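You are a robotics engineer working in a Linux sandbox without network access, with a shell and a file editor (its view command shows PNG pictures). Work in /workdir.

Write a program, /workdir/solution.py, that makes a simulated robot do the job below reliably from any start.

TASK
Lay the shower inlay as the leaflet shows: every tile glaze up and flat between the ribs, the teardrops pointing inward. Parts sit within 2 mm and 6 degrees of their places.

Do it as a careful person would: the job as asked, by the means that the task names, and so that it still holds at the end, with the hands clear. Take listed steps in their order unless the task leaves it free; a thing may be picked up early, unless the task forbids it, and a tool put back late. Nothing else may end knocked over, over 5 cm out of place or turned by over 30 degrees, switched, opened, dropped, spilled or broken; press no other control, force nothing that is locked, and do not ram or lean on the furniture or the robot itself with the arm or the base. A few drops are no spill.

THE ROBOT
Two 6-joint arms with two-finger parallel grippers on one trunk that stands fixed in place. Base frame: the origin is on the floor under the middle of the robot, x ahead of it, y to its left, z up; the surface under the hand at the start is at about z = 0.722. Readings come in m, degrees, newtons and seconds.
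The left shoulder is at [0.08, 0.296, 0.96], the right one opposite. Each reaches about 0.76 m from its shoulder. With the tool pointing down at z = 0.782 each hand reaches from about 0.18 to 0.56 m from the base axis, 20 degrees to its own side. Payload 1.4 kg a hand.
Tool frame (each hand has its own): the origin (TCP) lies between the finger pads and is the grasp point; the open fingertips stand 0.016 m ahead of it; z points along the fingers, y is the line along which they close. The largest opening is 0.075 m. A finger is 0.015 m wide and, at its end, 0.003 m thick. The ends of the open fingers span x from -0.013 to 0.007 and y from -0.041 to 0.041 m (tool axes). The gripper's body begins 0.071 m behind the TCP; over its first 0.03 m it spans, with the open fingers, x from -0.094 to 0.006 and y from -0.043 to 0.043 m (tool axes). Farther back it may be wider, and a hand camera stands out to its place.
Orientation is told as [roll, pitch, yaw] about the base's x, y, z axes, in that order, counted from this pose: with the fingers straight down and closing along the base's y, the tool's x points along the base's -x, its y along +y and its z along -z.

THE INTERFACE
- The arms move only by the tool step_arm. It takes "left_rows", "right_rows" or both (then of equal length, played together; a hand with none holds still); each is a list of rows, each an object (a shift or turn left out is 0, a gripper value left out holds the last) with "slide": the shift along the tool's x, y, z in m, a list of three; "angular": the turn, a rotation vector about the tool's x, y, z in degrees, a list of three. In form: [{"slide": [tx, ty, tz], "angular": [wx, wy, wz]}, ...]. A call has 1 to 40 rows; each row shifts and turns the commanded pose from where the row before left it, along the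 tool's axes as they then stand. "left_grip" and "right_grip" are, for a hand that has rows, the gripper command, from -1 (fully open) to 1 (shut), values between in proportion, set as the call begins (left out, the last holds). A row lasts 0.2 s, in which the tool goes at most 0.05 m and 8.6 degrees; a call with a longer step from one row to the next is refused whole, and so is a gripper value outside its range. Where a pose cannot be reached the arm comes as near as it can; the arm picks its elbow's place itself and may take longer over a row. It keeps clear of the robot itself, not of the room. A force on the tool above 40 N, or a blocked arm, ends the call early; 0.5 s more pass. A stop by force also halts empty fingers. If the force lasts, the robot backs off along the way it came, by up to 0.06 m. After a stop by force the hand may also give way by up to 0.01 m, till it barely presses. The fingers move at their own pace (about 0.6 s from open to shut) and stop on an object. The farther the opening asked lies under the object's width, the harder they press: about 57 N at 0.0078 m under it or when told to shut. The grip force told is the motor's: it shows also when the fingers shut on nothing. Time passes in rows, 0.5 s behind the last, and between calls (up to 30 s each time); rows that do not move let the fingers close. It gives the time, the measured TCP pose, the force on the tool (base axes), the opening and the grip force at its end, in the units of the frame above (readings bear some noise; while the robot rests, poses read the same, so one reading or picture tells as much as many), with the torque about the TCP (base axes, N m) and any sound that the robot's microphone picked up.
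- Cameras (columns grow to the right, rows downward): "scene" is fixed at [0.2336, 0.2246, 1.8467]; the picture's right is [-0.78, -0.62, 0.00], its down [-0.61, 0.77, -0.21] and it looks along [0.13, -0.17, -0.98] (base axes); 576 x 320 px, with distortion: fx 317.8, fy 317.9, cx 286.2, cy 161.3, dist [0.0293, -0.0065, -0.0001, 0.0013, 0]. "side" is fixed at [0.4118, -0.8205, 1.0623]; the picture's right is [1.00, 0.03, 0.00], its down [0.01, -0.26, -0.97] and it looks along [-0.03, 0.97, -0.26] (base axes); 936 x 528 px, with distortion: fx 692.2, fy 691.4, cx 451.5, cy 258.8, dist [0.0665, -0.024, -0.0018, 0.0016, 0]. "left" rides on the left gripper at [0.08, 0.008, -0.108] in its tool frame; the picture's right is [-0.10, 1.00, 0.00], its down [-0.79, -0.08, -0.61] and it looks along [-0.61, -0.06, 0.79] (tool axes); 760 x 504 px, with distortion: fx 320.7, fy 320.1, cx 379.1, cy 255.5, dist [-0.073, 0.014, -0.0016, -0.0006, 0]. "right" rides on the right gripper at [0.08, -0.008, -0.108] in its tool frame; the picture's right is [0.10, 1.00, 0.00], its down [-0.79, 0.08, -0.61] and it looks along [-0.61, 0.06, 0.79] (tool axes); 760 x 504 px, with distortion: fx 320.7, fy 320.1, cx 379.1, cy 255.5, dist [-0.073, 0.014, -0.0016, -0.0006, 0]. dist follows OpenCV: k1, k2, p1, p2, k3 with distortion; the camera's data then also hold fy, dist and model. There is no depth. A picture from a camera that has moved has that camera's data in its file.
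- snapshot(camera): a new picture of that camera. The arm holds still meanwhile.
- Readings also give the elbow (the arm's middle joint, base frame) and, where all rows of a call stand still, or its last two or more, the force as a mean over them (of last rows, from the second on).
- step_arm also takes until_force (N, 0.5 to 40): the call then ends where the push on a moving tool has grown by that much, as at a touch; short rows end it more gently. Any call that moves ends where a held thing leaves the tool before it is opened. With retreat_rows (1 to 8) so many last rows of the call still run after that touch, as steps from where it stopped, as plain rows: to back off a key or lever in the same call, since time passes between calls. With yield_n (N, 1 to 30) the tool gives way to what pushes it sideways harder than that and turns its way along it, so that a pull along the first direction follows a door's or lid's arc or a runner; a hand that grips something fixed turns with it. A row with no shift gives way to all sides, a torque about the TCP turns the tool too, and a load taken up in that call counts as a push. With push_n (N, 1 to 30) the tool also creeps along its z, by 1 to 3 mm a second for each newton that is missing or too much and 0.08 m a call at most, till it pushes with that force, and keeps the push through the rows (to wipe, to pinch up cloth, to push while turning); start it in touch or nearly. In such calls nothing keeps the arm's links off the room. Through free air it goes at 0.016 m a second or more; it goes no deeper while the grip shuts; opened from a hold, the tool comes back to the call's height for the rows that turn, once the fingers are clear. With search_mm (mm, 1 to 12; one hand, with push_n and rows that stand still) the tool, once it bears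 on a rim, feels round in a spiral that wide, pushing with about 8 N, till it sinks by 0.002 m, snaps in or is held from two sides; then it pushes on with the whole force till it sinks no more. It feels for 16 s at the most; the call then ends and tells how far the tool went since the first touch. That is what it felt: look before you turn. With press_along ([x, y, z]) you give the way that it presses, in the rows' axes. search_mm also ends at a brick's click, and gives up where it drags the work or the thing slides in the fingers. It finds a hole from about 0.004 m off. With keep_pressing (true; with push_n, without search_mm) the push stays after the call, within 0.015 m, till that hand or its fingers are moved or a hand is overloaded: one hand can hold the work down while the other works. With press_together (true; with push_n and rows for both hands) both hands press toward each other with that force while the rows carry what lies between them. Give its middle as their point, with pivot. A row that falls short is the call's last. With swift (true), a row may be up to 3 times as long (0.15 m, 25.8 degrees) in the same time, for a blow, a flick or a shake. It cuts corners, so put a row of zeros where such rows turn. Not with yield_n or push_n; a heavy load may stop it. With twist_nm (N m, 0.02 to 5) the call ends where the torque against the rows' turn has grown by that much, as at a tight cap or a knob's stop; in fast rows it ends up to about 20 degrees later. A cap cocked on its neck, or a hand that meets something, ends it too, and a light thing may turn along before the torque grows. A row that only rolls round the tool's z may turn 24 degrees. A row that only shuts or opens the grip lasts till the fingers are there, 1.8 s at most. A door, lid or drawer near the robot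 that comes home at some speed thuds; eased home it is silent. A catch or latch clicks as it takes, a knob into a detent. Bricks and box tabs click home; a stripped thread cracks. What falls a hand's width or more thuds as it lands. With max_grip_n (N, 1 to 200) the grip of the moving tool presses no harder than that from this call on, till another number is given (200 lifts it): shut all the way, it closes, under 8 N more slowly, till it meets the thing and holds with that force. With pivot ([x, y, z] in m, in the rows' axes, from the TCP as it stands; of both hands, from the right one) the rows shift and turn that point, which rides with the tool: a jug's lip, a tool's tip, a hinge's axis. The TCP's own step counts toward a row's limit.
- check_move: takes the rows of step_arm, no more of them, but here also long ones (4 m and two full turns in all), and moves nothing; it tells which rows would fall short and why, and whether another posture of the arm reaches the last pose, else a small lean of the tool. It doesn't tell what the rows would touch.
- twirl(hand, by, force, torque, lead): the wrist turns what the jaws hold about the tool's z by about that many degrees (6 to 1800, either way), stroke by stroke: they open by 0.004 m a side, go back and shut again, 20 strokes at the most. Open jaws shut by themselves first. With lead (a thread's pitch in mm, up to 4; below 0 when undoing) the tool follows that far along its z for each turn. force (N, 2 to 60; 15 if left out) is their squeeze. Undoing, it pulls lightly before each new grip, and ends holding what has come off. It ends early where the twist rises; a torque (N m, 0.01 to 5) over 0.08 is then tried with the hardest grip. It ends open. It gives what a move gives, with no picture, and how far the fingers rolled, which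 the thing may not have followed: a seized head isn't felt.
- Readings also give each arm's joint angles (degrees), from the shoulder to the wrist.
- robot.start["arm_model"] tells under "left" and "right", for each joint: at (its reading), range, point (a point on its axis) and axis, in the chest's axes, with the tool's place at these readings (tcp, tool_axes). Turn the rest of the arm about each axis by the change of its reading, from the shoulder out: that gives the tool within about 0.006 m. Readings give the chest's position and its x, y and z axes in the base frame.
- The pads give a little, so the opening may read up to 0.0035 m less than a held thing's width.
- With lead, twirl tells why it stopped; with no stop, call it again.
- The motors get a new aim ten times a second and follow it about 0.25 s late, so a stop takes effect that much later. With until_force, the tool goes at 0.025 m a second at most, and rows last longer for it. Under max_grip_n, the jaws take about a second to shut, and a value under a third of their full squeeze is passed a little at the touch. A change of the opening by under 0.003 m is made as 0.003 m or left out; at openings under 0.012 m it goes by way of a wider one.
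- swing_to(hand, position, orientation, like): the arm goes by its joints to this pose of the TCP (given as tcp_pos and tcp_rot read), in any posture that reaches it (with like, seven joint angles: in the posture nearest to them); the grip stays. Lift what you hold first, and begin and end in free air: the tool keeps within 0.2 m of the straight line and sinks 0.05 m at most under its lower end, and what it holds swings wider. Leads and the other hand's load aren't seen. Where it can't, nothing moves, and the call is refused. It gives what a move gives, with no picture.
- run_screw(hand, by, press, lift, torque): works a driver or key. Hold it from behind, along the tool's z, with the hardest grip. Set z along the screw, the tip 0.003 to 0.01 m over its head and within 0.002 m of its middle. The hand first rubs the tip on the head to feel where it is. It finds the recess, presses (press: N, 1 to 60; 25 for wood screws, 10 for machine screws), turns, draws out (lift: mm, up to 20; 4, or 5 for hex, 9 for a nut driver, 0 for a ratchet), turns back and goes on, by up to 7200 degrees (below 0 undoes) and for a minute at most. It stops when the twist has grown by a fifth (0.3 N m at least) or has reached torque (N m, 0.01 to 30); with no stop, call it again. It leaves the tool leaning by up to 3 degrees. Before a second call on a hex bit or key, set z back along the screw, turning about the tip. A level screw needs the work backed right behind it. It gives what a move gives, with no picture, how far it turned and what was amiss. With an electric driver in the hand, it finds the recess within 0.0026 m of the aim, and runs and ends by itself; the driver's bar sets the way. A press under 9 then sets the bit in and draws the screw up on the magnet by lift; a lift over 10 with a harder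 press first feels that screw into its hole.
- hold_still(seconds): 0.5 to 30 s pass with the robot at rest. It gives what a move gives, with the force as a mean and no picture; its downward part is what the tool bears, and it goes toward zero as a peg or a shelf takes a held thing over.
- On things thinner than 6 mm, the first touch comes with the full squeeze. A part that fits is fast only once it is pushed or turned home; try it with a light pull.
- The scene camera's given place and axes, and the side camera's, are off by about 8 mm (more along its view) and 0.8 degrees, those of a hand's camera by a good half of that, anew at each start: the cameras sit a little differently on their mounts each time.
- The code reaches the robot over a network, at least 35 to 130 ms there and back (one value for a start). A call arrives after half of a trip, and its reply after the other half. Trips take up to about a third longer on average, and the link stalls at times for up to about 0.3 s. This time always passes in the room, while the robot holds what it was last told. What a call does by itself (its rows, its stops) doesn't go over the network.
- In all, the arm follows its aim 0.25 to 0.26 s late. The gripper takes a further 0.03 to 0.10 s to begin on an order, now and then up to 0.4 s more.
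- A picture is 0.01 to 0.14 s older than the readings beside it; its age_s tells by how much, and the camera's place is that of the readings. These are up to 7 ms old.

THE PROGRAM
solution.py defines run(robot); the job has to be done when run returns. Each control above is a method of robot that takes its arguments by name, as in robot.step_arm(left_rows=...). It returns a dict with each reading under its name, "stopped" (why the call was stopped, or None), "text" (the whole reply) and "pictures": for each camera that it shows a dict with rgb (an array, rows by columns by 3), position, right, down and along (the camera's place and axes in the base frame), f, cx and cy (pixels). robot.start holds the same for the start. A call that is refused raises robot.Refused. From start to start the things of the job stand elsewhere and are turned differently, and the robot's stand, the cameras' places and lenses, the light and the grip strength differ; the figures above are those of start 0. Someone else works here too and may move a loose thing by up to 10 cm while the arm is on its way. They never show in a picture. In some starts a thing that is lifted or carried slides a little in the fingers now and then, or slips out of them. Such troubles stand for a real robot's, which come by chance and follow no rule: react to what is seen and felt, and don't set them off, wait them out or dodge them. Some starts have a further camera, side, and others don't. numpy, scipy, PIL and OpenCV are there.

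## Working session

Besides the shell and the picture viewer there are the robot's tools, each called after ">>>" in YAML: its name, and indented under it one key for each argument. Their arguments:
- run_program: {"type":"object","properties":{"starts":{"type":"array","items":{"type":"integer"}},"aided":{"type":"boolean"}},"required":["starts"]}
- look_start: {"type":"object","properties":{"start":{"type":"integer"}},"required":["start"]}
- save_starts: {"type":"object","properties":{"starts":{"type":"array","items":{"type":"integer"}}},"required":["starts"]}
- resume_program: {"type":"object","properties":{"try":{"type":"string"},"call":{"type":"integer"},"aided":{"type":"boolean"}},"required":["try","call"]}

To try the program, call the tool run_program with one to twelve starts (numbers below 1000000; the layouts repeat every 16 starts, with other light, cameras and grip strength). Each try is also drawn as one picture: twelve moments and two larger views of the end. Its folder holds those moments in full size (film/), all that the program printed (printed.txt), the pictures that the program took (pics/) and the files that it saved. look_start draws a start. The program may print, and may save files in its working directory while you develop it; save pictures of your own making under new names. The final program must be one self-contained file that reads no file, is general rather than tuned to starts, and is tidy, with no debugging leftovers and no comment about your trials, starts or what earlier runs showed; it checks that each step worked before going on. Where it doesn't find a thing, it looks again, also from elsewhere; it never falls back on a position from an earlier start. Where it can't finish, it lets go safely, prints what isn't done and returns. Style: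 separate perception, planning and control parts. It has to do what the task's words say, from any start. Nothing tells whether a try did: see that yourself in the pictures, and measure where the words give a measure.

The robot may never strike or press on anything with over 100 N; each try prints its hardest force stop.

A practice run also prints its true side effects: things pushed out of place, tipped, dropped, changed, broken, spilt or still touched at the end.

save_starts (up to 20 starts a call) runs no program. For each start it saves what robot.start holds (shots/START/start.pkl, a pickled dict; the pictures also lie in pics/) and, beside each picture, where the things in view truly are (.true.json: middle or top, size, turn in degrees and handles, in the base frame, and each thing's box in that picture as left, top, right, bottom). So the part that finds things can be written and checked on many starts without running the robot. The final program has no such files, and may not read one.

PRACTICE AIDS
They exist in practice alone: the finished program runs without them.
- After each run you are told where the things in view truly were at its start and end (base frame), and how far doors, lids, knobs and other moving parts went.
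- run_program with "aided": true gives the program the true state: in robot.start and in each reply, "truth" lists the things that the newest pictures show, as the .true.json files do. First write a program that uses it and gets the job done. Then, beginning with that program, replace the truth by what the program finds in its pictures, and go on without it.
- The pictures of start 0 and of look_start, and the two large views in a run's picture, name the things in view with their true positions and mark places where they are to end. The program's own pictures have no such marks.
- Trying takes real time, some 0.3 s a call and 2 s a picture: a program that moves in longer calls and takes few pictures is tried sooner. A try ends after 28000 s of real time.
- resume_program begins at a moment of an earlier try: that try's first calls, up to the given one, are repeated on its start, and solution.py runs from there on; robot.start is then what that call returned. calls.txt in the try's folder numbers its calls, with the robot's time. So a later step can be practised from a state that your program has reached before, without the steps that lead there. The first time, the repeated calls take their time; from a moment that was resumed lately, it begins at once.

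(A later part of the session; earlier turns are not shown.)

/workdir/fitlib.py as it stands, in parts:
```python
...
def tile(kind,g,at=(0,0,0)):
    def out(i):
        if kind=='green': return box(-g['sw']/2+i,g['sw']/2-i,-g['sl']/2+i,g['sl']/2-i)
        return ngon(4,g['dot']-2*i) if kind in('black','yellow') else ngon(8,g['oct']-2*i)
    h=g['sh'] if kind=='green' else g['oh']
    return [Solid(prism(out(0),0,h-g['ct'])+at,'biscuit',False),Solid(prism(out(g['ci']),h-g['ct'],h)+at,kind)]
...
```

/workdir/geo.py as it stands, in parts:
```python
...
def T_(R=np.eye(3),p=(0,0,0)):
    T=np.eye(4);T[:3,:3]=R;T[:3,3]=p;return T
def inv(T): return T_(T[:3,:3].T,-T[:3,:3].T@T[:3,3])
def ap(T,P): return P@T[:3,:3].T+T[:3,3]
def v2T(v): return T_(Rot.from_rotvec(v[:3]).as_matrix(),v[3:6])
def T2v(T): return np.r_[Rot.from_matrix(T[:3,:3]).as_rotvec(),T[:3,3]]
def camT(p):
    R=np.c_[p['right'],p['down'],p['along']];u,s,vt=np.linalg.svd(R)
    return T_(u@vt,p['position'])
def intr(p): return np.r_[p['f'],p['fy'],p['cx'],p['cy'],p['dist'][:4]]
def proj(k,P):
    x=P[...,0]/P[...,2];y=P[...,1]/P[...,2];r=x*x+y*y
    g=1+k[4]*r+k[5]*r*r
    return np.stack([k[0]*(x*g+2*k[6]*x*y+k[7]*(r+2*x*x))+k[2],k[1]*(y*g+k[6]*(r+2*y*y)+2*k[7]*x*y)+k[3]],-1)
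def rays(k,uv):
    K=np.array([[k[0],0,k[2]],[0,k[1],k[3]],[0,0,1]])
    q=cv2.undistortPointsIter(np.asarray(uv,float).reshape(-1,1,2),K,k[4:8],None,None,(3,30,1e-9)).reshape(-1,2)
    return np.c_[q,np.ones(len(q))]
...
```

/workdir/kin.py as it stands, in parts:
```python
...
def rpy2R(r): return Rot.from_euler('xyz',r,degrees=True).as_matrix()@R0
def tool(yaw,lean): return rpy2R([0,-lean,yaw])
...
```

View /workdir/tmp/a.png

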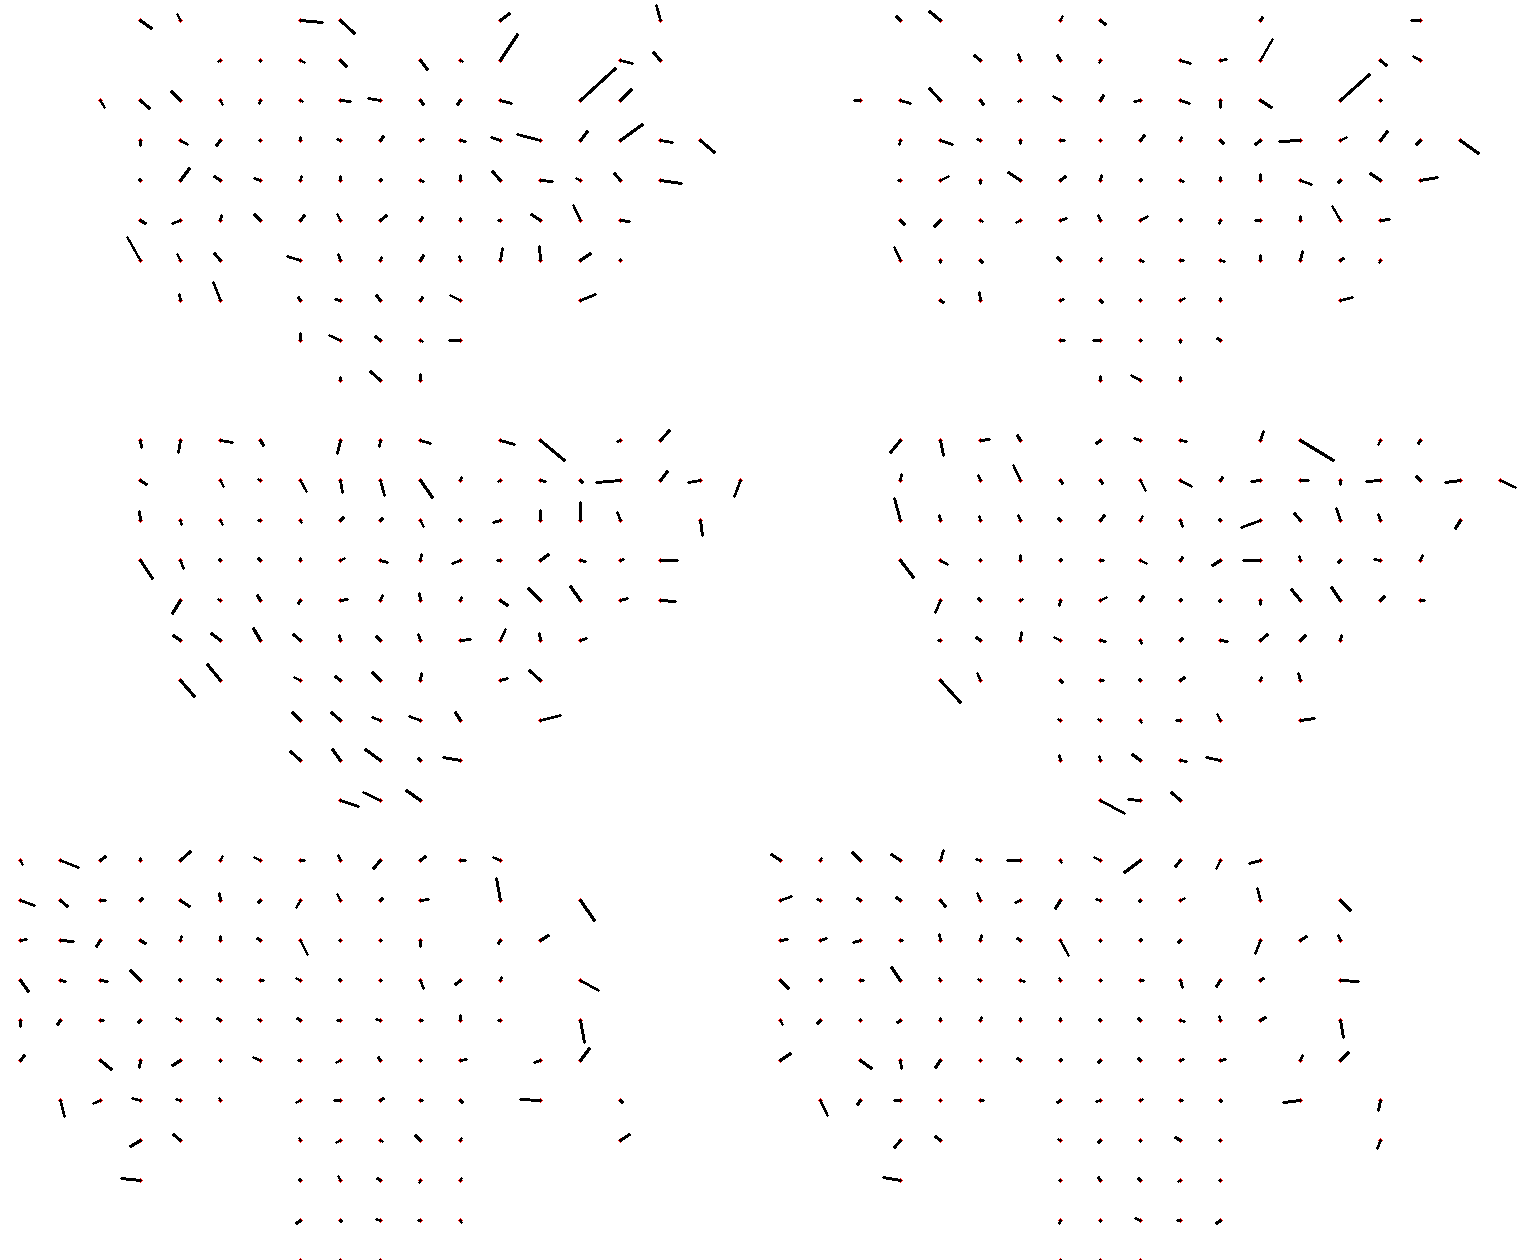

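```bash
cd /workdir && cat > t8.py <<'E'
from t6 import *
from kin import *
np.set_printoptions(suppress=True,linewidth=170,precision=2)
def axes(model,q):
    T=np.eye(4);out=[]
    for i in(0,1,3,4,5,6):
        a=np.array(model['axis'][i]);p=np.array(model['point'][i])+[0,0,.96]
        out.append((T[:3,:3]@a,ap(T,p)))
        R=Rot.from_rotvec(a*np.radians(q[i]-model['at'][i])).as_matrix();T=T@T_(R,p-R@p)
    return out
M0=pickle.load(open('shots/0/start.pkl','rb'))['arm_model']
def data(st,side,tags=('view',)):
    A=pickle.load(open(f'tmp/fit{st}.pkl','rb'))
    F=[f for f in A if f['side']==side and f['tag'] in tags and f['S']['score']>.66 and f['r'][side+'_joint angles'][3]>20]
    W=F[1]['cam']@F[1]['T'];w=T2v(W);W=T_(Rot.from_rotvec([0,0,w[2]]).as_matrix(),[w[3],w[4],.7344])
    D=[]
    for f in F:
        true=W@inv(f['T']);E=true@inv(f['cam']);tool=T_(rpy2R(f['r'][side+'_tcp_rot']),f['r'][side+'_tcp_pos']);c=ap(tool,np.array([0,0,.016]))
        y=np.r_[T2v(E)[:3],ap(E,c)-c];q=f['r'][side+'_joint angles']
        D.append((y,axes(M0[side],q),tool,c,q,f))
    return D
def design(ax,tool,c,q,opt):
    J=[];sig=[]
    def tw(a,p): return np.r_[a,np.cross(a,c-p)]
    for a in np.eye(3):
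        J+=[tw(a,np.array([.4,0,.73])),np.r_[0,0,0,a],tw(tool[:3,:3]@a,ap(tool,np.array([.08,0,-.108]))),np.r_[0,0,0,tool[:3,:3]@a]];sig+=[.03 if a[2] else opt['b'],.02 if not a[2] else opt['b']*.3,.01,.004]
    for a,p in ax: J.append(tw(a,p));sig.append(.03)
    mass=[(1.3,(ax[1][1]+ax[2][1])/2),(1.,(ax[2][1]+ax[3][1])/2),(.45,ax[3][1]),(.4,ax[4][1]),(.7,ap(tool,np.array([-.03,0,-.09])))]
    for i,(a,p) in enumerate(ax):
        tau=sum(a@np.cross(m-p,[0,0,-9.8*k]) for k,m in mass[max(0,i-1):])
        if i: J.append(tw(a,p)*tau);sig.append(opt['g']*(1 if i<3 else 3))
    for (a,p),x in zip(ax,np.radians(np.delete(q,2))):
        J+=[tw(a,p)*np.sin(x),tw(a,p)*np.cos(x)];sig+=[opt['s']]*2
    return np.array(J).T,np.array(sig)
N=np.r_[[np.radians(.15)]*3,[.0006]*3]
def solve(D,opt):
    Js=[design(*d[1:5],opt) for d in D];sig=Js[0][1]
    J=np.concatenate([j*sig/N[:,None] for j,_ in Js]);y=np.concatenate([d[0]/N for d in D])
    C=np.linalg.inv(J@J.T+np.eye(len(y)));al=C@y;x=J.T@al*sig
    loo=np.array([np.linalg.solve(C[6*i:6*i+6,6*i:6*i+6],al[6*i:6*i+6])*N for i in range(len(D))])
    return x,loo,-.5*y@al+.5*np.linalg.slogdet(C)[1],al.reshape(-1,6)*N
if __name__=='__main__':
  DD={(st,s):data(st,s) for st in(1,2,3,5,12,29) for s in('left','right')}
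  u=np.r_[[57.3]*3,[1e3]*3]
  for opt in (dict(b=.01,g=0,s=0),dict(b=.01,g=.004,s=0),dict(b=.01,g=.004,s=.01),dict(b=.01,g=0,s=.01),dict(b=.001,g=.004,s=0),dict(b=.03,g=.01,s=0)):
    R=[solve(D,opt) for D in DD.values()];L=np.concatenate([r[1] for r in R])*u
    print(opt,'ll',round(sum(r[2] for r in R)),'rms',np.sqrt((L**2).mean(0)),'med',np.median(abs(L),0))
  opt=dict(b=.003,g=.004,s=0)
  for k,D in DD.items():
    x,loo,_,res=solve(D,opt);print(k,'base',x[[0,4,8]]*57.3,x[[1,5,9]]*1e3,'cam',x[[2,6,10]]*57.3,x[[3,7,11]]*1e3,'off',x[12:18]*57.3,'flex',x[18:23]*57.3)
  print(solve(DD[1,'right'],opt)[1]*u)
E
OMP_NUM_THREADS=1 python t8.py
```

```text
{'b': 0.01, 'g': 0, 's': 0} ll -1143 rms [0.17 0.18 0.2  0.86 1.32 0.97] med [0.08 0.11 0.17 0.47 0.77 0.43]
{'b': 0.01, 'g': 0.004, 's': 0} ll -1130 rms [0.17 0.18 0.2  0.88 1.37 0.83] med [0.08 0.09 0.17 0.5  0.83 0.42]
{'b': 0.01, 'g': 0.004, 's': 0.01} ll -1075 rms [0.17 0.16 0.15 0.76 1.14 0.76] med [0.09 0.07 0.1  0.44 0.75 0.41]
{'b': 0.01, 'g': 0, 's': 0.01} ll -1053 rms [0.16 0.15 0.15 0.74 1.1  0.76] med [0.09 0.07 0.11 0.48 0.72 0.41]
{'b': 0.001, 'g': 0.004, 's': 0} ll -1287 rms [0.23 0.2  0.18 0.85 1.63 0.88] med [0.1  0.13 0.14 0.52 1.03 0.46]
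{'b': 0.03, 'g': 0.01, 's': 0} ll -1124 rms [0.14 0.17 0.2  0.94 1.26 0.74] med [0.07 0.08 0.17 0.52 0.8  0.41]
(1, 'left') base [ 0.15 -0.52 -1.1 ] [-15.58  25.94   0.42] cam [ 0.03 -0.03  0.02] [-1.29 -4.73 -3.47] off [ 0.56 -0.98  0.19 -3.32 -1.38  1.73] flex [ 0.1  -0.07  0.4   0.51 -0.  ]
(1, 'right') base [-0.29 -0.42  2.57] [21.92 -6.02  0.19] cam [ 0.17 -0.04  0.42] [ 4.64 -0.88 -2.71] off [ 1.46 -0.19  0.76  1.24 -0.96  3.62] flex [ 0.06 -0.1   0.67  0.76  0.  ]
(2, 'left') base [-0.05 -0.5  -1.12] [-14.57  14.15   0.54] cam [-0.25 -0.03 -0.17] [-4.51 -1.32  4.48] off [ 1.07 -0.96  1.04 -2.54  0.01  2.08] flex [ 0.09 -0.1   0.43  0.21 -0.01]
(2, 'right') base [-0.24 -0.58 -0.67] [-17.21 -11.66   0.15] cam [ 0.13 -0.08 -0.1 ] [ 7.13 -0.05 -2.91] off [-0.52 -1.23  0.49 -5.04  0.56 -0.99] flex [ 0.12  0.02  0.25 -0.06 -0.01]
(3, 'left') base [-0.1  -0.38 -0.42] [-6.3   0.4   1.12] cam [ 0.04 -0.43 -0.12] [ 0.65  0.1  -2.99] off [ 0.65 -0.75  1.06 -1.38  1.82  1.06] flex [ 0.06 -0.08  0.42  0.25 -0.  ]
(3, 'right') base [-0.09 -0.35 -0.51] [-13.48 -16.86   0.78] cam [-0.59 -0.11 -0.22] [ 6.34  2.2  -4.29] off [-0.73 -1.12  0.29 -4.08 -0.52 -0.94] flex [ 0.09 -0.05  0.37  0.15 -0.  ]
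(5, 'left') base [ 0.18 -0.49 -0.57] [ 7.05  3.97 -0.07] cam [ 0.03  0.29 -0.05] [-10.72  -0.78  12.79] off [ 0.13 -0.11  0.36  1.67 -1.13  0.79] flex [ 0.04  0.04  0.6   0.23 -0.01]
(5, 'right') base [-0.27 -0.53  0.37] [16.89 -0.54  0.65] cam [-0.25  0.18  0.13] [10.2  -2.8  -1.79] off [-0.31 -0.43  0.45 -0.15 -2.26  0.01] flex [ 0.04 -0.    0.86  0.1   0.  ]
(12, 'left') base [-0.02 -0.25 -1.6 ] [16.32 -5.37  0.69] cam [-0.34 -0.19 -0.51] [ 8.72  4.78 -7.81] off [ 1.21 -0.4   0.09  0.75 -0.11  2.39] flex [ 0.05 -0.    0.72  0.64 -0.01]
(12, 'right') base [-0.07 -0.39  0.34] [-8.3  -7.69  1.04] cam [ 0.05  0.09 -0.06] [-3.92  3.85 -1.44] off [ 0.32 -0.66  0.8  -1.77  0.9   0.77] flex [ 0.06 -0.05  0.3   0.36 -0.01]
(29, 'left') base [ 0.2  -0.51  0.58] [-30.87   4.43   0.05] cam [ 0.08 -0.26 -0.09] [-8.76  3.75  2.11] off [ 0.42 -0.46  0.2  -3.68  2.16 -0.11] flex [ 0.07 -0.06  0.34  0.41  0.  ]
(29, 'right') base [-0.16 -0.16 -0.15] [-3.09  3.15 -0.15] cam [-0.18 -0.3  -0.11] [-0.41  3.05  5.53] off [ 0.11  0.3  -0.41  0.67  1.93  0.16] flex [ 0.04 -0.1   0.48  0.65 -0.01]
[[ 0.12 -0.34  0.02 -0.33  1.   -0.24]
 [ 0.02 -0.16  0.01  0.05  0.13  0.64]
 [-0.03 -0.01  0.13 -0.49 -0.07  0.36]
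 [-0.08 -0.06 -0.16  0.69 -0.89 -0.38]
 [-0.13 -0.   -0.18 -0.18 -0.97 -0.94]
 [-0.07 -0.19 -0.26 -0.49 -1.61 -0.72]
 [ 0.17  0.11  0.27 -0.85  0.66 -0.06]
 [-0.23 -0.14 -0.17  2.06 -1.01  0.3 ]
 [-0.02  0.16  0.05 -0.49  0.18  0.13]
 [-0.26  0.45  0.09  2.3   0.36 -0.5 ]
 [ 0.41 -0.01 -0.05  0.22  3.46  0.7 ]
 [ 0.11 -0.07  0.17 -0.09  0.12  0.6 ]]
```

```bash
cd /workdir && cat > t9.py <<'E'
from t8 import *
for st in (1,2,5):
    A=pickle.load(open(f'tmp/fit{st}.pkl','rb'));F=[f for f in A if f['side']=='left'];i0=max(i for i,f in enumerate(F) if f['tag']=='view');F=F[i0:]
    W=T_(p=(0,0,0));tip=np.array([0,0,.016]);ref=None
    for f in F:
        tool=T_(rpy2R(f['r']['left_tcp_rot']),f['r']['left_tcp_pos']);X=inv(f['cam'])@tool
        true=inv(f['T'])@X
        v=np.array([np.r_[ap(T,tip)*1e3,Rot.from_matrix(T[:3,:3]@F[0]['cmd'][:3,:3].T).as_rotvec(degrees=True)] for T in(f['cmd'],tool,true)])
        if ref is None: ref=v.copy();ref[1]=ref[0];ref[2]-=v[1]-v[0]
        v-=ref;print(f['tag'][4:],v[0,[0,1,2,5]].round(1),'read',v[1].round(1),'true',v[2].round(1),f['r']['left_force'])
    if st==2: break
E
OMP_NUM_THREADS=1 python t9.py | cut -c1-150
```

```text
 [0. 0. 0. 0.] read [-0.5  0.8  0.5 -0.1 -0.1 -0. ] true [-0.5  0.8  0.5 -0.1 -0.1 -0. ] [-1.6, 1.4, 0.6]
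0 [0.7 0.  0.  0. ] read [-0.2  0.2 -0.1 -0.1 -0.1 -0. ] true [ 0.1  0.4  0.  -0.1 -0.1  0.1] [-3.1, 0.8, 0.2]
0 [1.4 0.  0.  0. ] read [ 0.8 -0.1  0.9 -0.2 -0.2 -0. ] true [ 1.  -0.   0.8 -0.2 -0.3  0. ] [-2.1, 1.3, 0.8]
0 [2.1 0.  0.  0. ] read [ 1.9 -0.8  0.8 -0.2 -0.2 -0. ] true [ 2.2 -0.5  1.  -0.2 -0.3  0.1] [-2.6, 1.1, 0.4]
0 [2.8 0.  0.  0. ] read [ 2.  -0.8  1.  -0.2 -0.2 -0. ] true [ 2.2 -0.5  1.1 -0.2 -0.3  0.1] [-2.4, 0.2, 0.2]
0 [3.5 0.  0.  0. ] read [ 2.9 -1.3  1.1 -0.2 -0.2 -0. ] true [ 2.9 -0.7  0.7 -0.2 -0.3  0.1] [0.9, 0.2, -0.4]
0 [4.2 0.  0.  0. ] read [ 3.7 -0.6  0.3 -0.2 -0.2  0.1] true [ 3.6 -0.8  0.4 -0.2 -0.2  0.1] [-3.9, 1.0, 0.6]
0 [3.5 0.  0.  0. ] read [ 2.7 -0.3 -0.1 -0.1 -0.1  0.1] true [ 2.7 -0.5 -0.6 -0.1 -0.   0.1] [1.9, -0.6, -0.3]
0 [2.8 0.  0.  0. ] read [ 2.2 -0.8 -0.3 -0.1  0.  -0. ] true [ 2.5 -0.5 -0.7 -0.1  0.   0.1] [1.1, 0.1, 0.5]
0 [2.1 0.  0.  0. ] read [ 0.5 -0.5 -1.3 -0.1  0.1 -0. ] true [ 0.9  0.1 -2.   0.   0.1  0.1] [1.7, -0.9, -0.5]
0 [1.4 0.  0.  0. ] read [ 0.5 -0.5 -1.3 -0.1  0.1 -0. ] true [ 0.9  0.1 -2.  -0.   0.1  0.1] [2.0, -0.9, -0.3]
0 [0.7 0.  0.  0. ] read [-1.   0.1 -1.  -0.1  0.1 -0. ] true [-1.1  0.6 -1.7 -0.   0.2  0.1] [2.7, -0.3, -0.5]
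0 [0. 0. 0. 0.] read [-1.1  0.1 -1.  -0.1  0.1 -0. ] true [-1.2  0.6 -1.6 -0.   0.2  0.1] [2.6, -1.7, -0.1]
1 [0.  0.7 0.  0. ] read [-1.1  0.2 -1.  -0.1  0.1 -0. ] true [-1.2  0.7 -1.6 -0.   0.1  0.1] [1.7, -1.3, -0.9]
1 [0.  1.4 0.  0. ] read [-0.7  0.8 -1.2 -0.1  0.  -0. ] true [-0.7  1.  -1.6 -0.   0.1  0. ] [2.0, -1.2, 0.0]
1 [0.  2.1 0.  0. ] read [-0.8  0.8 -1.4 -0.1  0.   0.1] true [-0.8  1.  -1.7 -0.   0.1  0.1] [2.6, -1.1, -0.7]
1 [0.  2.8 0.  0. ] read [-0.6  2.3 -0.8 -0.1  0.   0.1] true [-0.8  1.7 -1.4 -0.   0.   0.1] [1.3, -0.9, -0.9]
1 [0.  3.5 0.  0. ] read [-1.3  2.8 -1.  -0.1  0.1  0.2] true [-1.4  2.3 -1.5  0.   0.1  0.2] [1.7, -0.5, -0.1]
1 [0.  4.2 0.  0. ] read [-0.9  3.3 -1.3 -0.1  0.1  0.2] true [-0.9  2.9 -1.4  0.   0.1  0.2] [-0.4, 0.0, 0.2]
1 [0.  3.5 0.  0. ] read [ 0.2  2.6 -0.2 -0.1 -0.1  0.1] true [ 0.1  2.2 -0.3 -0.1 -0.1  0.1] [-0.8, 1.0, 0.3]
1 [0.  2.8 0.  0. ] read [-0.3  2.2  0.  -0.1 -0.1  0.1] true [-0.1  2.4 -0.1 -0.1 -0.1  0.2] [-1.0, 0.6, 0.0]
1 [0.  2.1 0.  0. ] read [ 0.9  1.7  0.4 -0.2 -0.2  0.1] true [ 1.2  2.4  0.4 -0.1 -0.3  0.2] [-1.0, -0.2, -0.9]
1 [0.  1.4 0.  0. ] read [ 0.2  0.5  0.4 -0.2 -0.2 -0. ] true [ 0.8  2.1  0.  -0.1 -0.2  0.3] [2.5, -0.3, -0.4]
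1 [0.  0.7 0.  0. ] read [ 0.1  0.1  0.5 -0.2 -0.2 -0. ] true [ 0.9  2.   0.2 -0.1 -0.2  0.3] [-1.3, 1.2, 0.4]
1 [0. 0. 0. 0.] read [-0.6 -0.9  0.3 -0.2 -0.2 -0. ] true [ 0.3  0.7  0.5 -0.1 -0.2  0.3] [0.6, 0.8, 0.8]
2 [0.  0.  0.7 0. ] read [-0.4 -1.1  0.7 -0.2 -0.2 -0.1] true [ 0.5  0.6  0.7 -0.1 -0.2  0.2] [-0.9, -0.2, 0.6]
2 [0.  0.  1.4 0. ] read [ 0.8 -0.9  1.6 -0.2 -0.2 -0. ] true [ 1.4  0.4  1.4 -0.2 -0.3  0.2] [1.8, -0.9, 0.1]
2 [0.  0.  2.1 0. ] read [-0.1 -0.6  1.4 -0.2 -0.2 -0. ] true [ 0.5  0.9  0.9 -0.1 -0.1  0.2] [1.3, 0.1, 0.3]
2 [0.  0.  2.8 0. ] read [-0.1 -0.6  1.4 -0.2 -0.2 -0. ] true [ 0.5  0.9  0.9 -0.1 -0.1  0.2] [1.3, -0.8, -0.2]
2 [0.  0.  3.5 0. ] read [-0.6 -0.2  2.6 -0.1 -0.1 -0. ] true [-0.3  0.9  2.1 -0.1 -0.   0.2] [3.1, -0.7, -0.2]
2 [0.  0.  4.2 0. ] read [-0.6 -0.2  2.4 -0.1 -0.1 -0. ] true [-0.2  0.9  2.  -0.1 -0.   0.2] [1.3, 0.5, -0.7]
2 [0.  0.  3.5 0. ] read [-0.8 -0.5  2.4 -0.1 -0.1 -0. ] true [-0.2  0.9  1.9 -0.1 -0.   0.2] [1.3, -0.1, -0.7]
2 [0.  0.  2.8 0. ] read [-0.6 -0.2  2.3 -0.1 -0.1 -0. ] true [-0.2  0.8  2.1 -0.1 -0.1  0.1] [-1.0, 0.3, 0.3]
2 [0.  0.  2.1 0. ] read [-0.4 -0.3  2.1 -0.1 -0.1 -0. ] true [ 0.2  0.9  2.1 -0.1 -0.1  0.2] [-3.4, 1.7, 0.9]
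2 [0.  0.  1.4 0. ] read [-0.5 -0.8  2.  -0.1 -0.1 -0. ] true [ 0.2  0.8  2.1 -0.1 -0.1  0.2] [-0.7, 1.0, 1.3]
2 [0.  0.  0.7 0. ] read [-0.2 -0.4  0.3 -0.1  0.  -0. ] true [ 0.3  0.9  0.3 -0.1  0.   0.2] [-2.3, 1.9, 0.4]
2 [0. 0. 0. 0.] read [-0.4 -0.6  0.3 -0.1 -0.1 -0. ] true [ 0.2  0.6  0.1 -0.1 -0.1  0.2] [0.7, 0.0, 1.1]
yaw [0.  0.  0.  0.3] read [ 0.3 -0.1  0.7 -0.2 -0.   0.4] true [ 0.4  0.3  0.8 -0.2 -0.1  0.4] [-0.7, 0.7, -0.1]
yaw [0.  0.  0.  0.6] read [ 0.2 -0.2  0.4 -0.2 -0.   0.3] true [ 0.3  0.3  0.6 -0.2 -0.1  0.4] [-1.3, 0.3, 0.1]
yaw [0.  0.  0.  0.9] read [ 0.4 -0.6  0.7 -0.3 -0.1  0.7] true [ 0.6  0.   0.2 -0.2 -0.1  0.8] [-0.6, 0.5, -1.0]
yaw [0.  0.1 0.  1.2] read [ 0.2 -0.5  0.5 -0.3  0.   0.9] true [ 0.5 -0.1  0.6 -0.3 -0.   1. ] [-0.3, 1.0, -0.1]
yaw [0.  0.1 0.  1.5] read [ 0.5 -0.9  1.1 -0.1  0.3  1.4] true [ 1.1 -0.   0.9 -0.1  0.2  1.5] [-1.7, 0.7, 0.7]
yaw [0.  0.1 0.  1.2] read [ 0.1 -0.6  0.8 -0.1  0.3  1.4] true [ 0.7  0.1  0.5 -0.1  0.2  1.5] [0.4, -0.6, 0.1]
yaw [0.  0.  0.  0.9] read [ 0.5 -0.3  0.1  0.1 -0.   1.3] true [ 1.2  0.5  0.   0.1 -0.   1.5] [-0.5, 0.1, 0.0]
yaw [0.  0.  0.  0.6] read [ 0.4 -0.2  0.2  0.   0.   1. ] true [ 1.1  0.7 -0.1  0.1 -0.   1.2] [0.0, 0.1, 0.0]
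yaw [0.  0.  0.  0.3] read [ 0.6  0.1  0.2  0.1 -0.   0.6] true [ 1.1  1.  -0.2  0.2 -0.1  0.8] [0.2, -0.3, -0.2]
yaw [ 0.  0.  0. -0.] read [-0.8  0.7 -0.8  0.3  0.1  0.2] true [-0.2  1.7 -1.2  0.4  0.1  0.4] [-0.7, 0.1, -1.0]
 [0. 0. 0. 0.] read [-0.7 -2.5  0.9 -0.2  0.3 -0.3] true [-0.7 -2.5  0.9 -0.2  0.3 -0.3] [-1.1, 0.7, -0.1]
0 [0.7 0.  0.  0. ] read [-0.5 -2.2  0.5 -0.2  0.4 -0.3] true [-0.7 -2.5  0.4 -0.2  0.4 -0.3] [-1.4, 0.4, 0.1]
0 [1.4 0.  0.  0. ] read [-0.2 -2.   0.7 -0.2  0.3 -0.2] true [-0.5 -2.4  0.7 -0.2  0.4 -0.2] [-0.3, 0.2, 1.2]
0 [2.1 0.  0.  0. ] read [ 1.5 -1.4  0.6 -0.2  0.2 -0.1] true [ 1.5 -1.6  0.6 -0.2  0.2 -0.1] [-0.5, 0.1, 0.4]
0 [2.8 0.  0.  0. ] read [ 1.5 -1.4  0.6 -0.2  0.2 -0.1] true [ 1.5 -1.6  0.6 -0.2  0.2 -0.1] [-0.6, 1.1, -0.5]
0 [3.5 0.  0.  0. ] read [ 3.1 -1.8 -0.2 -0.2  0.2 -0.1] true [ 3.2 -2.1  0.1 -0.2  0.2 -0.1] [-2.4, 0.3, 0.9]
0 [4.2 0.  0.  0. ] read [ 4.  -1.7  0.2 -0.2  0.2  0. ] true [ 4.2 -2.2  0.3 -0.2  0.2  0. ] [-1.3, 0.3, -0.1]
0 [3.5 0.  0.  0. ] read [ 2.8 -1.4 -0.1 -0.2  0.3 -0.1] true [ 2.8 -1.5 -0.2 -0.2  0.4 -0. ] [1.0, 0.0, -0.1]
0 [2.8 0.  0.  0. ] read [ 2.7 -1.4 -0.1 -0.2  0.3 -0.1] true [ 2.8 -1.5 -0.2 -0.2  0.4 -0. ] [0.7, -0.3, -0.6]
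0 [2.1 0.  0.  0. ] read [ 1.1 -0.9 -0.6 -0.1  0.5 -0.1] true [ 1.4 -0.4 -0.9 -0.1  0.6  0. ] [2.3, -1.0, -0.5]
0 [1.4 0.  0.  0. ] read [ 0.3 -1.5 -1.2 -0.1  0.5 -0.2] true [ 0.7 -0.8 -1.5 -0.1  0.6 -0. ] [-0.8, 0.9, 0.0]
0 [0.7 0.  0.  0. ] read [ 0.4 -0.6 -0.6 -0.2  0.4 -0.1] true [ 0.4 -0.4 -1.  -0.1  0.5  0. ] [-0.1, 0.4, 0.6]
0 [0. 0. 0. 0.] read [ 0.2 -1.1 -0.1 -0.2  0.3 -0.2] true [ 0.6 -0.5 -0.5 -0.1  0.4 -0. ] [1.1, -0.8, -0.8]
1 [0.  0.7 0.  0. ] read [-0.2 -0.8 -0.5 -0.2  0.4 -0.2] true [-0.  -0.4 -0.8 -0.1  0.5 -0. ] [0.7, -0.4, -0.5]
1 [0.  1.4 0.  0. ] read [-0.2 -0.8 -0.5 -0.2  0.4 -0.2] true [-0.  -0.4 -0.8 -0.1  0.5 -0. ] [1.2, -1.4, -0.3]
1 [0.  2.1 0.  0. ] read [ 0.1 -0.3 -0.6 -0.2  0.4 -0.1] true [ 0.1 -0.3 -0.7 -0.1  0.4 -0. ] [0.4, -0.4, 0.6]
1 [0.  2.8 0.  0. ] read [-0.3  0.3 -0.4 -0.2  0.2 -0. ] true [-0.4  0.5 -0.8 -0.1  0.4 -0. ] [2.2, -0.4, -1.0]
1 [0.  3.5 0.  0. ] read [-0.7  2.4 -1.4 -0.2  0.2  0.1] true [-0.8  2.1 -1.7 -0.1  0.2  0. ] [1.2, 0.1, -0.5]
1 [0.  4.2 0.  0. ] read [-0.3  2.9 -1.1 -0.2  0.1  0.1] true [-0.4  2.6 -1.4 -0.1  0.1  0. ] [0.6, -0.7, -0.8]
1 [0.  3.5 0.  0. ] read [-0.3  2.6 -1.2 -0.2  0.1  0.1] true [-0.3  2.6 -1.3 -0.1  0.1  0.1] [-0.4, 0.2, 0.6]
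1 [0.  2.8 0.  0. ] read [-0.2  2.6 -1.2 -0.2  0.1  0.1] true [-0.1  2.6 -1.3 -0.1  0.1  0.1] [-1.0, -0.5, -0.2]
1 [0.  2.1 0.  0. ] read [ 0.6  1.3 -0.5 -0.2 -0.  -0. ] true [ 1.2  2.  -0.5 -0.2  0.   0.1] [-0.6, 0.6, -0.2]
1 [0.  1.4 0.  0. ] read [ 0.4  0.7 -0.4 -0.2 -0.  -0.1] true [ 1.3  1.9 -0.4 -0.2  0.   0.1] [0.2, 0.5, 0.5]
1 [0.  0.7 0.  0. ] read [ 0.4  0.7 -0.4 -0.2 -0.  -0.1] true [ 1.2  1.9 -0.4 -0.2  0.   0.1] [0.0, 0.8, 0.1]
1 [0. 0. 0. 0.] read [-0.4 -0.8 -0.3 -0.2 -0.  -0.1] true [ 0.4  0.8 -0.3 -0.2  0.   0.1] [1.1, -0.1, 1.0]
2 [0.  0.  0.7 0. ] read [-0.5 -0.9  0.1 -0.2 -0.  -0.2] true [ 0.1  0.8 -0.1 -0.2  0.   0. ] [-0.8, -0.3, -0.4]
2 [0.  0.  1.4 0. ] read [-0.5 -0.9  0.  -0.2 -0.  -0.2] true [ 0.1  0.7 -0.1 -0.2  0.   0. ] [0.5, -0.3, -1.0]
2 [0.  0.  2.1 0. ] read [-0.6 -1.2  1.  -0.2 -0.  -0.2] true [ 0.1  0.3  1.  -0.2  0.1  0. ] [0.3, -0.1, -0.4]
2 [0.  0.  2.8 0. ] read [-0.7 -0.9  2.2 -0.2 -0.  -0.2] true [-0.3  0.5  1.8 -0.2  0.1  0. ] [-1.1, 0.8, -1.4]
2 [0.  0.  3.5 0. ] read [-0.6 -1.   2.2 -0.2 -0.  -0.2] true [-0.2  0.4  1.8 -0.2  0.   0. ] [-0.7, 0.3, -0.5]
2 [0.  0.  4.2 0. ] read [-0.9 -0.8  3.1 -0.2 -0.  -0.2] true [-0.4  0.5  3.  -0.2  0.  -0. ] [-1.1, 0.8, -0.6]
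2 [0.  0.  3.5 0. ] read [ 0.3 -1.3  3.7 -0.3 -0.1 -0.2] true [ 1.1 -0.2  3.8 -0.2 -0.1 -0. ] [-1.5, 1.3, -1.0]
2 [0.  0.  2.8 0. ] read [-0.  -0.9  2.5 -0.2 -0.  -0.1] true [ 0.5  0.1  2.6 -0.2 -0.   0. ] [-1.1, 0.0, 1.6]
2 [0.  0.  2.1 0. ] read [-0.  -0.6  2.3 -0.2 -0.  -0.1] true [ 0.4 -0.   2.3 -0.2  0.  -0. ] [0.2, -0.6, -0.2]
2 [0.  0.  1.4 0. ] read [-0.  -1.3  1.6 -0.2 -0.  -0.2] true [ 0.8 -0.1  1.8 -0.2  0.  -0. ] [-0.8, 1.1, 1.6]
2 [0.  0.  0.7 0. ] read [-0.  -1.1  1.7 -0.2 -0.  -0.2] true [ 0.7  0.1  1.9 -0.2 -0.  -0. ] [-0.2, 0.3, 0.9]
2 [0. 0. 0. 0.] read [-0.5 -0.8  0.7 -0.2 -0.  -0.1] true [ 0.1 -0.   0.9 -0.2  0.   0. ] [-0.3, -0.3, 1.0]
yaw [0.  0.  0.  0.3] read [ 0.  -0.7 -0.1 -0.3  0.1  0.1] true [ 0.5  0.1 -0.1 -0.2  0.1  0.3] [-2.0, 0.3, 0.3]
yaw [0.  0.  0.  0.6] read [ 0.6 -0.3  0.  -0.2 -0.2  0.6] true [ 1.3  0.6  0.1 -0.  -0.2  0.7] [0.1, -0.7, -0.4]
yaw [0.  0.  0.  0.9] read [-0.5 -0.2 -0.9 -0.  -0.1  0.9] true [ 0.1  0.6 -0.8  0.  -0.   1. ] [1.3, 0.3, 0.3]
yaw [0.  0.1 0.  1.2] read [ 0.3 -1.3 -0.6 -0.2 -0.2  1.3] true [ 1.1 -0.1 -0.7 -0.2 -0.1  1.5] [2.0, -0.3, 0.0]
yaw [0.  0.1 0.  1.5] read [ 0.3 -1.2 -0.8 -0.2 -0.2  1.3] true [ 1.2  0.  -0.9 -0.2 -0.1  1.5] [0.4, 0.0, 0.4]
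yaw [0.  0.1 0.  1.2] read [ 0.3 -1.1 -0.8 -0.1 -0.1  1.3] true [ 1.1  0.1 -0.9 -0.1 -0.   1.5] [0.1, -1.1, 1.1]
yaw [0.  0.  0.  0.9] read [ 0.8 -1.  -0.5 -0.2 -0.2  1.3] true [ 1.4 -0.1 -0.6 -0.2 -0.1  1.4] [-1.1, -0.2, -0.5]
yaw [0.  0.  0.  0.6] read [ 0.8 -0.7 -0.2 -0.2 -0.2  1. ] true [ 1.3 -0.1 -0.4 -0.1 -0.1  1.1] [0.4, 0.1, 0.7]
yaw [0.  0.  0.  0.3] read [-0.3 -0.2 -0.6 -0.  -0.1  0.6] true [ 0.3  0.9 -0.8  0.  -0.   0.8] [0.9, -0.3, 0.2]
yaw [ 0.  0.  0. -0.] read [-0.5 -0.1 -0.5 -0.   0.   0.3] true [-0.1  1.1 -0.7  0.1  0.1  0.5] [0.1, -0.3, -1.3]
```

```bash
cd /workdir && cat > t10.py <<'E'
import pickle,cv2,numpy as np,sys
L=pickle.load(open(f'runs/006_start{sys.argv[1]}/log.pkl','rb'))
G=[e for e in L if e[0]=='grip' and e[1]==sys.argv[2]]
print([(e[3][e[1]+'_gripper_width'],e[3][e[1]+'_finger_force']) for e in G]);print([e[3][e[1]+'_tcp_pos'] for e in G])
ims=[(255*(G[i][2]['rgb'][170:504,130:690]/255.)**.55).astype(np.uint8) for i in(0,2,3,5)]
g=np.vstack([np.hstack([cv2.resize(i,None,fx=1.7,fy=1.7,interpolation=cv2.INTER_CUBIC) for i in ims[r*2:r*2+2]]) for r in range(2)])
cv2.imwrite('tmp/a.png',g[...,::-1])
E
python t10.py 1 left
```

```text
[(0.0751, 0.1), (0.054, 0.0), (0.0381, 0.0), (0.0211, 0.0), (0.0081, 0.0), (0.0, 45.0), (0.0751, 0.1)]
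[[0.4508, 0.4503, 0.8309], [0.4498, 0.4497, 0.8304], [0.4498, 0.4497, 0.8304], [0.4498, 0.4496, 0.8303], [0.4498, 0.4496, 0.8303], [0.4498, 0.4496, 0.8303], [0.4498, 0.4496, 0.8303]]
```

View /workdir/tmp/a.png

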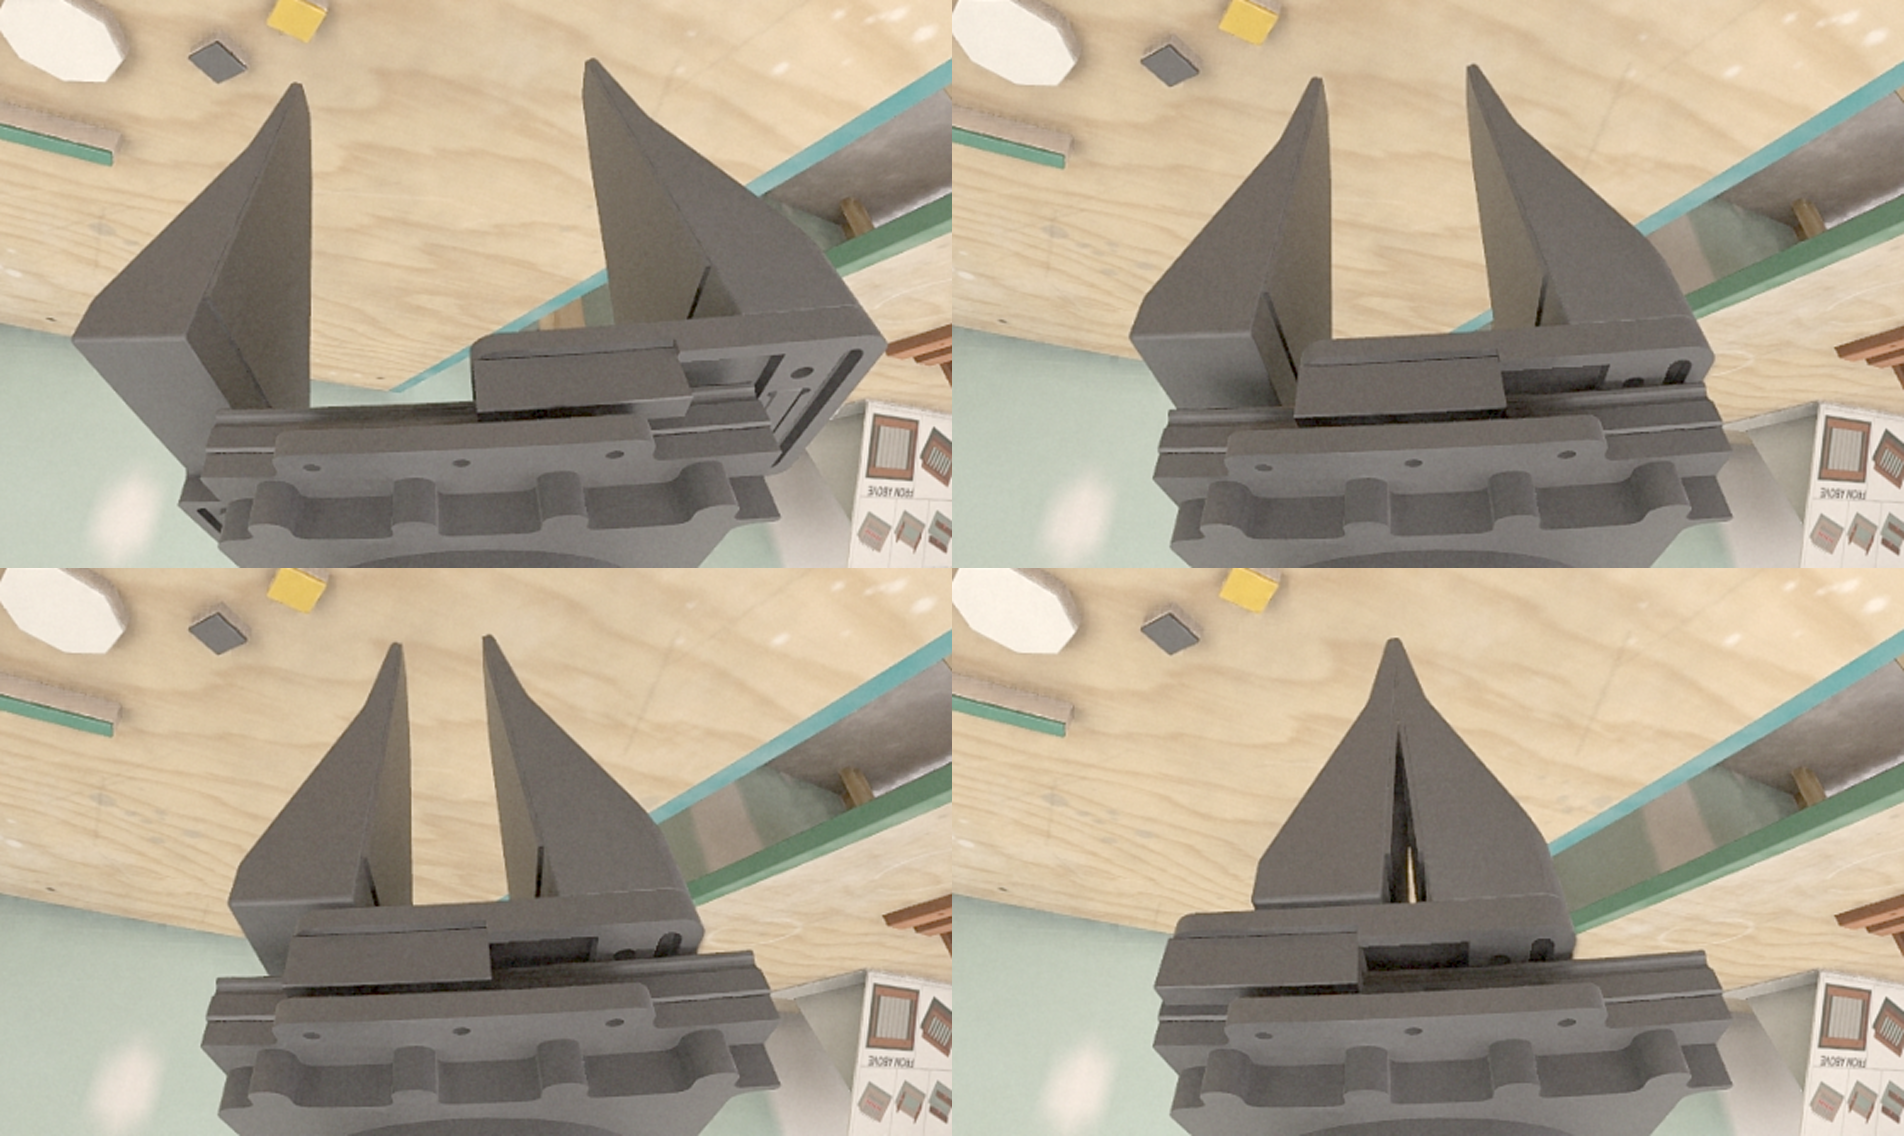

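```bash
cd /workdir && cat > t11.py <<'E'
from fitlib import *
from kin import rpy2R
from scipy.optimize import least_squares
np.set_printoptions(suppress=True,linewidth=170,precision=2)
ARM=[]
for st in(1,2,3,5,12,29):
    L=pickle.load(open(f'runs/006_start{st}/log.pkl','rb'))
    for side in('left','right'):
        G_=[e for e in L if e[0]=='grip' and e[1]==side];e=G_[-1]
        X=inv(camT(e[2]))@T_(rpy2R(e[3][side+'_tcp_rot']),e[3][side+'_tcp_pos'])
        ARM.append(dict(name=(st,side),X=X,X0=X.copy(),v=[(cv2.GaussianBlur(e[2]['rgb'].astype(np.float32).mean(2),(0,0),.6),e[3][side+'_gripper_width']) for e in G_[:5]],rgb=[e[2]['rgb'] for e in G_]))
k=intr(e[2]);print(inv(ARM[0]['X']).round(4),inv(ARM[1]['X']).round(4))
def px(p): return np.array(p)/1.7+[130,170]
c1=px([(311,335),(310,120),(302,84),(294,83),(250,147),(93,298),(72,340)]);c3=px([(412,335),(407,107),(402,75),(395,75),(367,138),(238,290),(229,337)])
Xi=inv(ARM[0]['X']);M=[]
for a,b in zip(rays(k,c1),rays(k,c3)):
    a=Xi[:3,:3]@a;b=Xi[:3,:3]@b;t=np.linalg.lstsq(np.c_[a,-b],np.array([0,-.027,0]),rcond=None)[0];p=Xi[:3,3]+a*t[0];M.append([p[0],-p[1]-.03755,p[2]])
M=np.array(M);print(M*1e3)
SEG=[(0,1,24),(1,2,5),(2,3,2),(3,4,10),(4,5,16),(5,6,3)]
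def pts(M,w,X):
    P=[];D=[]
    for sg in(-1,1):
        Q=(M+[0,w/2,0])*[1,sg,1]
        for a,b,n in SEG:
            t=(np.arange(n)+1)/(n+1);P.append(Q[a]+t[:,None]*(Q[b]-Q[a]));D.append(np.tile((Q[b]-Q[a])*sg,(n,1)))
    P=np.concatenate(P);D=np.concatenate(D);uv=proj(k,ap(X,P));d=proj(k,ap(X,P+D*1e-3))-uv;d/=np.linalg.norm(d,axis=1)[:,None]
    return uv,np.c_[-d[:,1],d[:,0]]
def meas(im,uv,n,reach):
    t=np.arange(-reach-1,reach+1.01,.5);y=cv2.remap(im,(uv[:,None]+t[None,:,None]*n[:,None]).astype(np.float32),None,cv2.INTER_CUBIC)
    g=y[:,2:]-y[:,:-2];tt=t[1:-1];j=(g[:,1:-1]*np.exp(-.5*(tt[1:-1]/reach)**2)).argmax(1)+1;r=np.arange(len(j));a,b,c=g[r,j-1],g[r,j],g[r,j+1]
    return uv+(tt[j]+np.clip(.25*(a-c)/np.minimum(a-2*b+c,-1e-6),-.5,.5))[:,None]*n,np.clip((b-8)/15,0,1)*(uv[:,1]<365)
for rnd,reach in enumerate((30,25,20,12,8,5,4,3,3,2,2,2)):
    for A in ARM:
        A['m']=[]
        for im,w in A['v']:
            uv,n=pts(M,w,A['X']);q,wt=meas(im,uv,n,reach if w>.03 else min(reach,4));A['m'].append((q,n,wt*(w>.03 or rnd>5)))
    def res(A,M,X): return np.concatenate([((q-pts(M,w,X)[0])*n).sum(1) for (q,n,_),(im,w) in zip(A['m'],A['v'])])
    r=[res(A,M,A['X']) for A in ARM];n=len(r[0]);J=np.zeros((n*12,21+72));h=1e-6
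    for i,A in enumerate(ARM):
        if rnd>2:
            for j in range(21): J[i*n:i*n+n,j]=(res(A,M+np.eye(21)[j].reshape(7,3)*h,A['X'])-r[i])/h
        for j in range(6): J[i*n:i*n+n,21+6*i+j]=(res(A,M,v2T(np.eye(6)[j]*h)@A['X'])-r[i])/h
    r=np.concatenate(r);wt=np.concatenate([m[2] for A in ARM for m in A['m']])
    pri=np.r_[np.full(21,1/.003**2),np.tile([1/.008**2]*3+[1/.005**2]*3,12)];x0=np.r_[np.zeros(21),np.concatenate([T2v(A['X']@inv(A['X0'])) for A in ARM])];x=x0*0
    for it in range(6):
        e=r+J@x;W=wt/(1+(e/max(.4,reach*.6**it))**2);x=-np.linalg.solve(J.T@(J*W[:,None])+np.diag(pri),J.T@(W*r)+pri*x0)
    M=M+x[:21].reshape(7,3)
    for i,A in enumerate(ARM): A['X']=v2T(x[21+6*i:27+6*i])@A['X']
print(M*1e3)
for i,A in enumerate(ARM):
    d=inv(A['X']);d0=inv(A['X0']);print(A['name'],(d[:3,3]-d0[:3,3])*1e3,np.degrees(T2v(d@A['X0'])[:3]),np.median(abs(e[i*n:i*n+n])).round(2),[round(float(np.median(z)),2) for z in e[i*n:i*n+n].reshape(5,-1)])
pickle.dump((M,[(A['name'],A['X']) for A in ARM]),open('tmp/finger.pkl','wb'))
T=[]
for A in (ARM[0],ARM[3],ARM[6],ARM[9]):
    row=[]
    for j,sg in((0,0),(0,1),(3,0),(5,0)):
        w=A['v'][j][1] if j<5 else 0;Q=[proj(k,ap(A['X'],(M+[0,w/2,0])*[1,s,1])) for s in(-1,1)];c=(Q[sg][2]+[-22,-8]).astype(int)
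        im=cv2.resize((255*(A['rgb'][j][c[1]:c[1]+45,c[0]:c[0]+45,::-1]/255)**.5).astype(np.uint8),None,fx=7,fy=7,interpolation=cv2.INTER_CUBIC)
        for q in Q: cv2.polylines(im,[((q-c+.5)*7-.5).round().astype(np.int32)],False,(0,0,255))
        row.append(im)
    T.append(np.hstack(row))
cv2.imwrite('tmp/a.png',np.vstack(T))
E
OMP_NUM_THREADS=1 python t11.py
```

```text
[[-0.1  -0.79 -0.61  0.08]
 [ 1.   -0.08 -0.06  0.01]
 [-0.   -0.61  0.79 -0.11]
 [ 0.    0.    0.    1.  ]] [[ 0.1  -0.79 -0.61  0.08]
 [ 1.    0.08  0.06 -0.01]
 [-0.   -0.61  0.79 -0.11]
 [ 0.    0.    0.    1.  ]]
[[-44.21  -2.8  -24.86]
 [ -2.64  -5.63  15.24]
 [  7.26  -5.22  18.05]
 [  8.45  -3.53  16.9 ]
 [  8.2    1.68  -9.84]
 [  6.92  21.07 -49.6 ]
 [  8.01  19.7  -58.89]]
[[-33.98   9.84 -34.22]
 [ -6.94 -15.67  13.81]
 [ 11.14   0.46  18.41]
 [ -3.15  -0.39  14.12]
 [-38.07   1.55 -24.17]
 [-52.84   3.9  -69.72]
 [  2.93  18.   -62.04]]
(1, 'left') [ 2.18 -4.69 -1.97] [ 0.21  0.07 -0.14] 0.9 [-0.08, -0.1, 0.02, 0.11, 0.13]
(1, 'right') [ 6.26 -2.15 -0.36] [-0.09  0.09  0.34] 0.83 [-0.0, 0.03, 0.07, 0.01, 0.07]
(2, 'left') [-0.9   0.38  7.84] [-0.12  0.06  0.2 ] 0.89 [-0.05, 0.1, 0.04, 0.07, -0.06]
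(2, 'right') [ 9.05 -0.68  0.7 ] [-0.01  0.12  0.15] 0.94 [0.05, 0.19, 0.15, 0.06, -0.09]
(3, 'left') [ 3.91  0.48 -1.67] [ 0.13  0.05 -0.13] 0.94 [-0.02, 0.14, 0.09, 0.04, 0.04]
(3, 'right') [ 8.78  3.09 -3.04] [-0.3   0.05  0.09] 1.01 [-0.17, 0.19, 0.05, -0.02, -0.19]
(5, 'left') [-9.4  -0.6  12.87] [-0.01 -0.04  0.03] 1.2 [0.27, 0.19, 0.4, 0.77, 0.63]
(5, 'right') [-20.22   2.38 -17.02] [-0.13 -0.54  0.09] 1.27 [0.07, 0.44, 0.39, 0.32, 0.13]
(12, 'left') [11.63  6.42 -6.22] [ 0.09  0.2  -0.29] 0.88 [0.03, 0.16, 0.0, 0.1, 0.17]
(12, 'right') [-0.76  4.28  1.33] [-0.16  0.03  0.07] 1.0 [0.08, 0.14, -0.13, -0.06, -0.05]
(29, 'left') [-5.96  3.47  6.09] [ 0.24  0.02 -0.27] 1.01 [-0.01, -0.12, 0.05, 0.02, 0.19]
(29, 'right') [-0.21  3.1   6.88] [ 0.   -0.02 -0.1 ] 0.94 [0.23, 0.08, -0.02, 0.22, 0.02]
```

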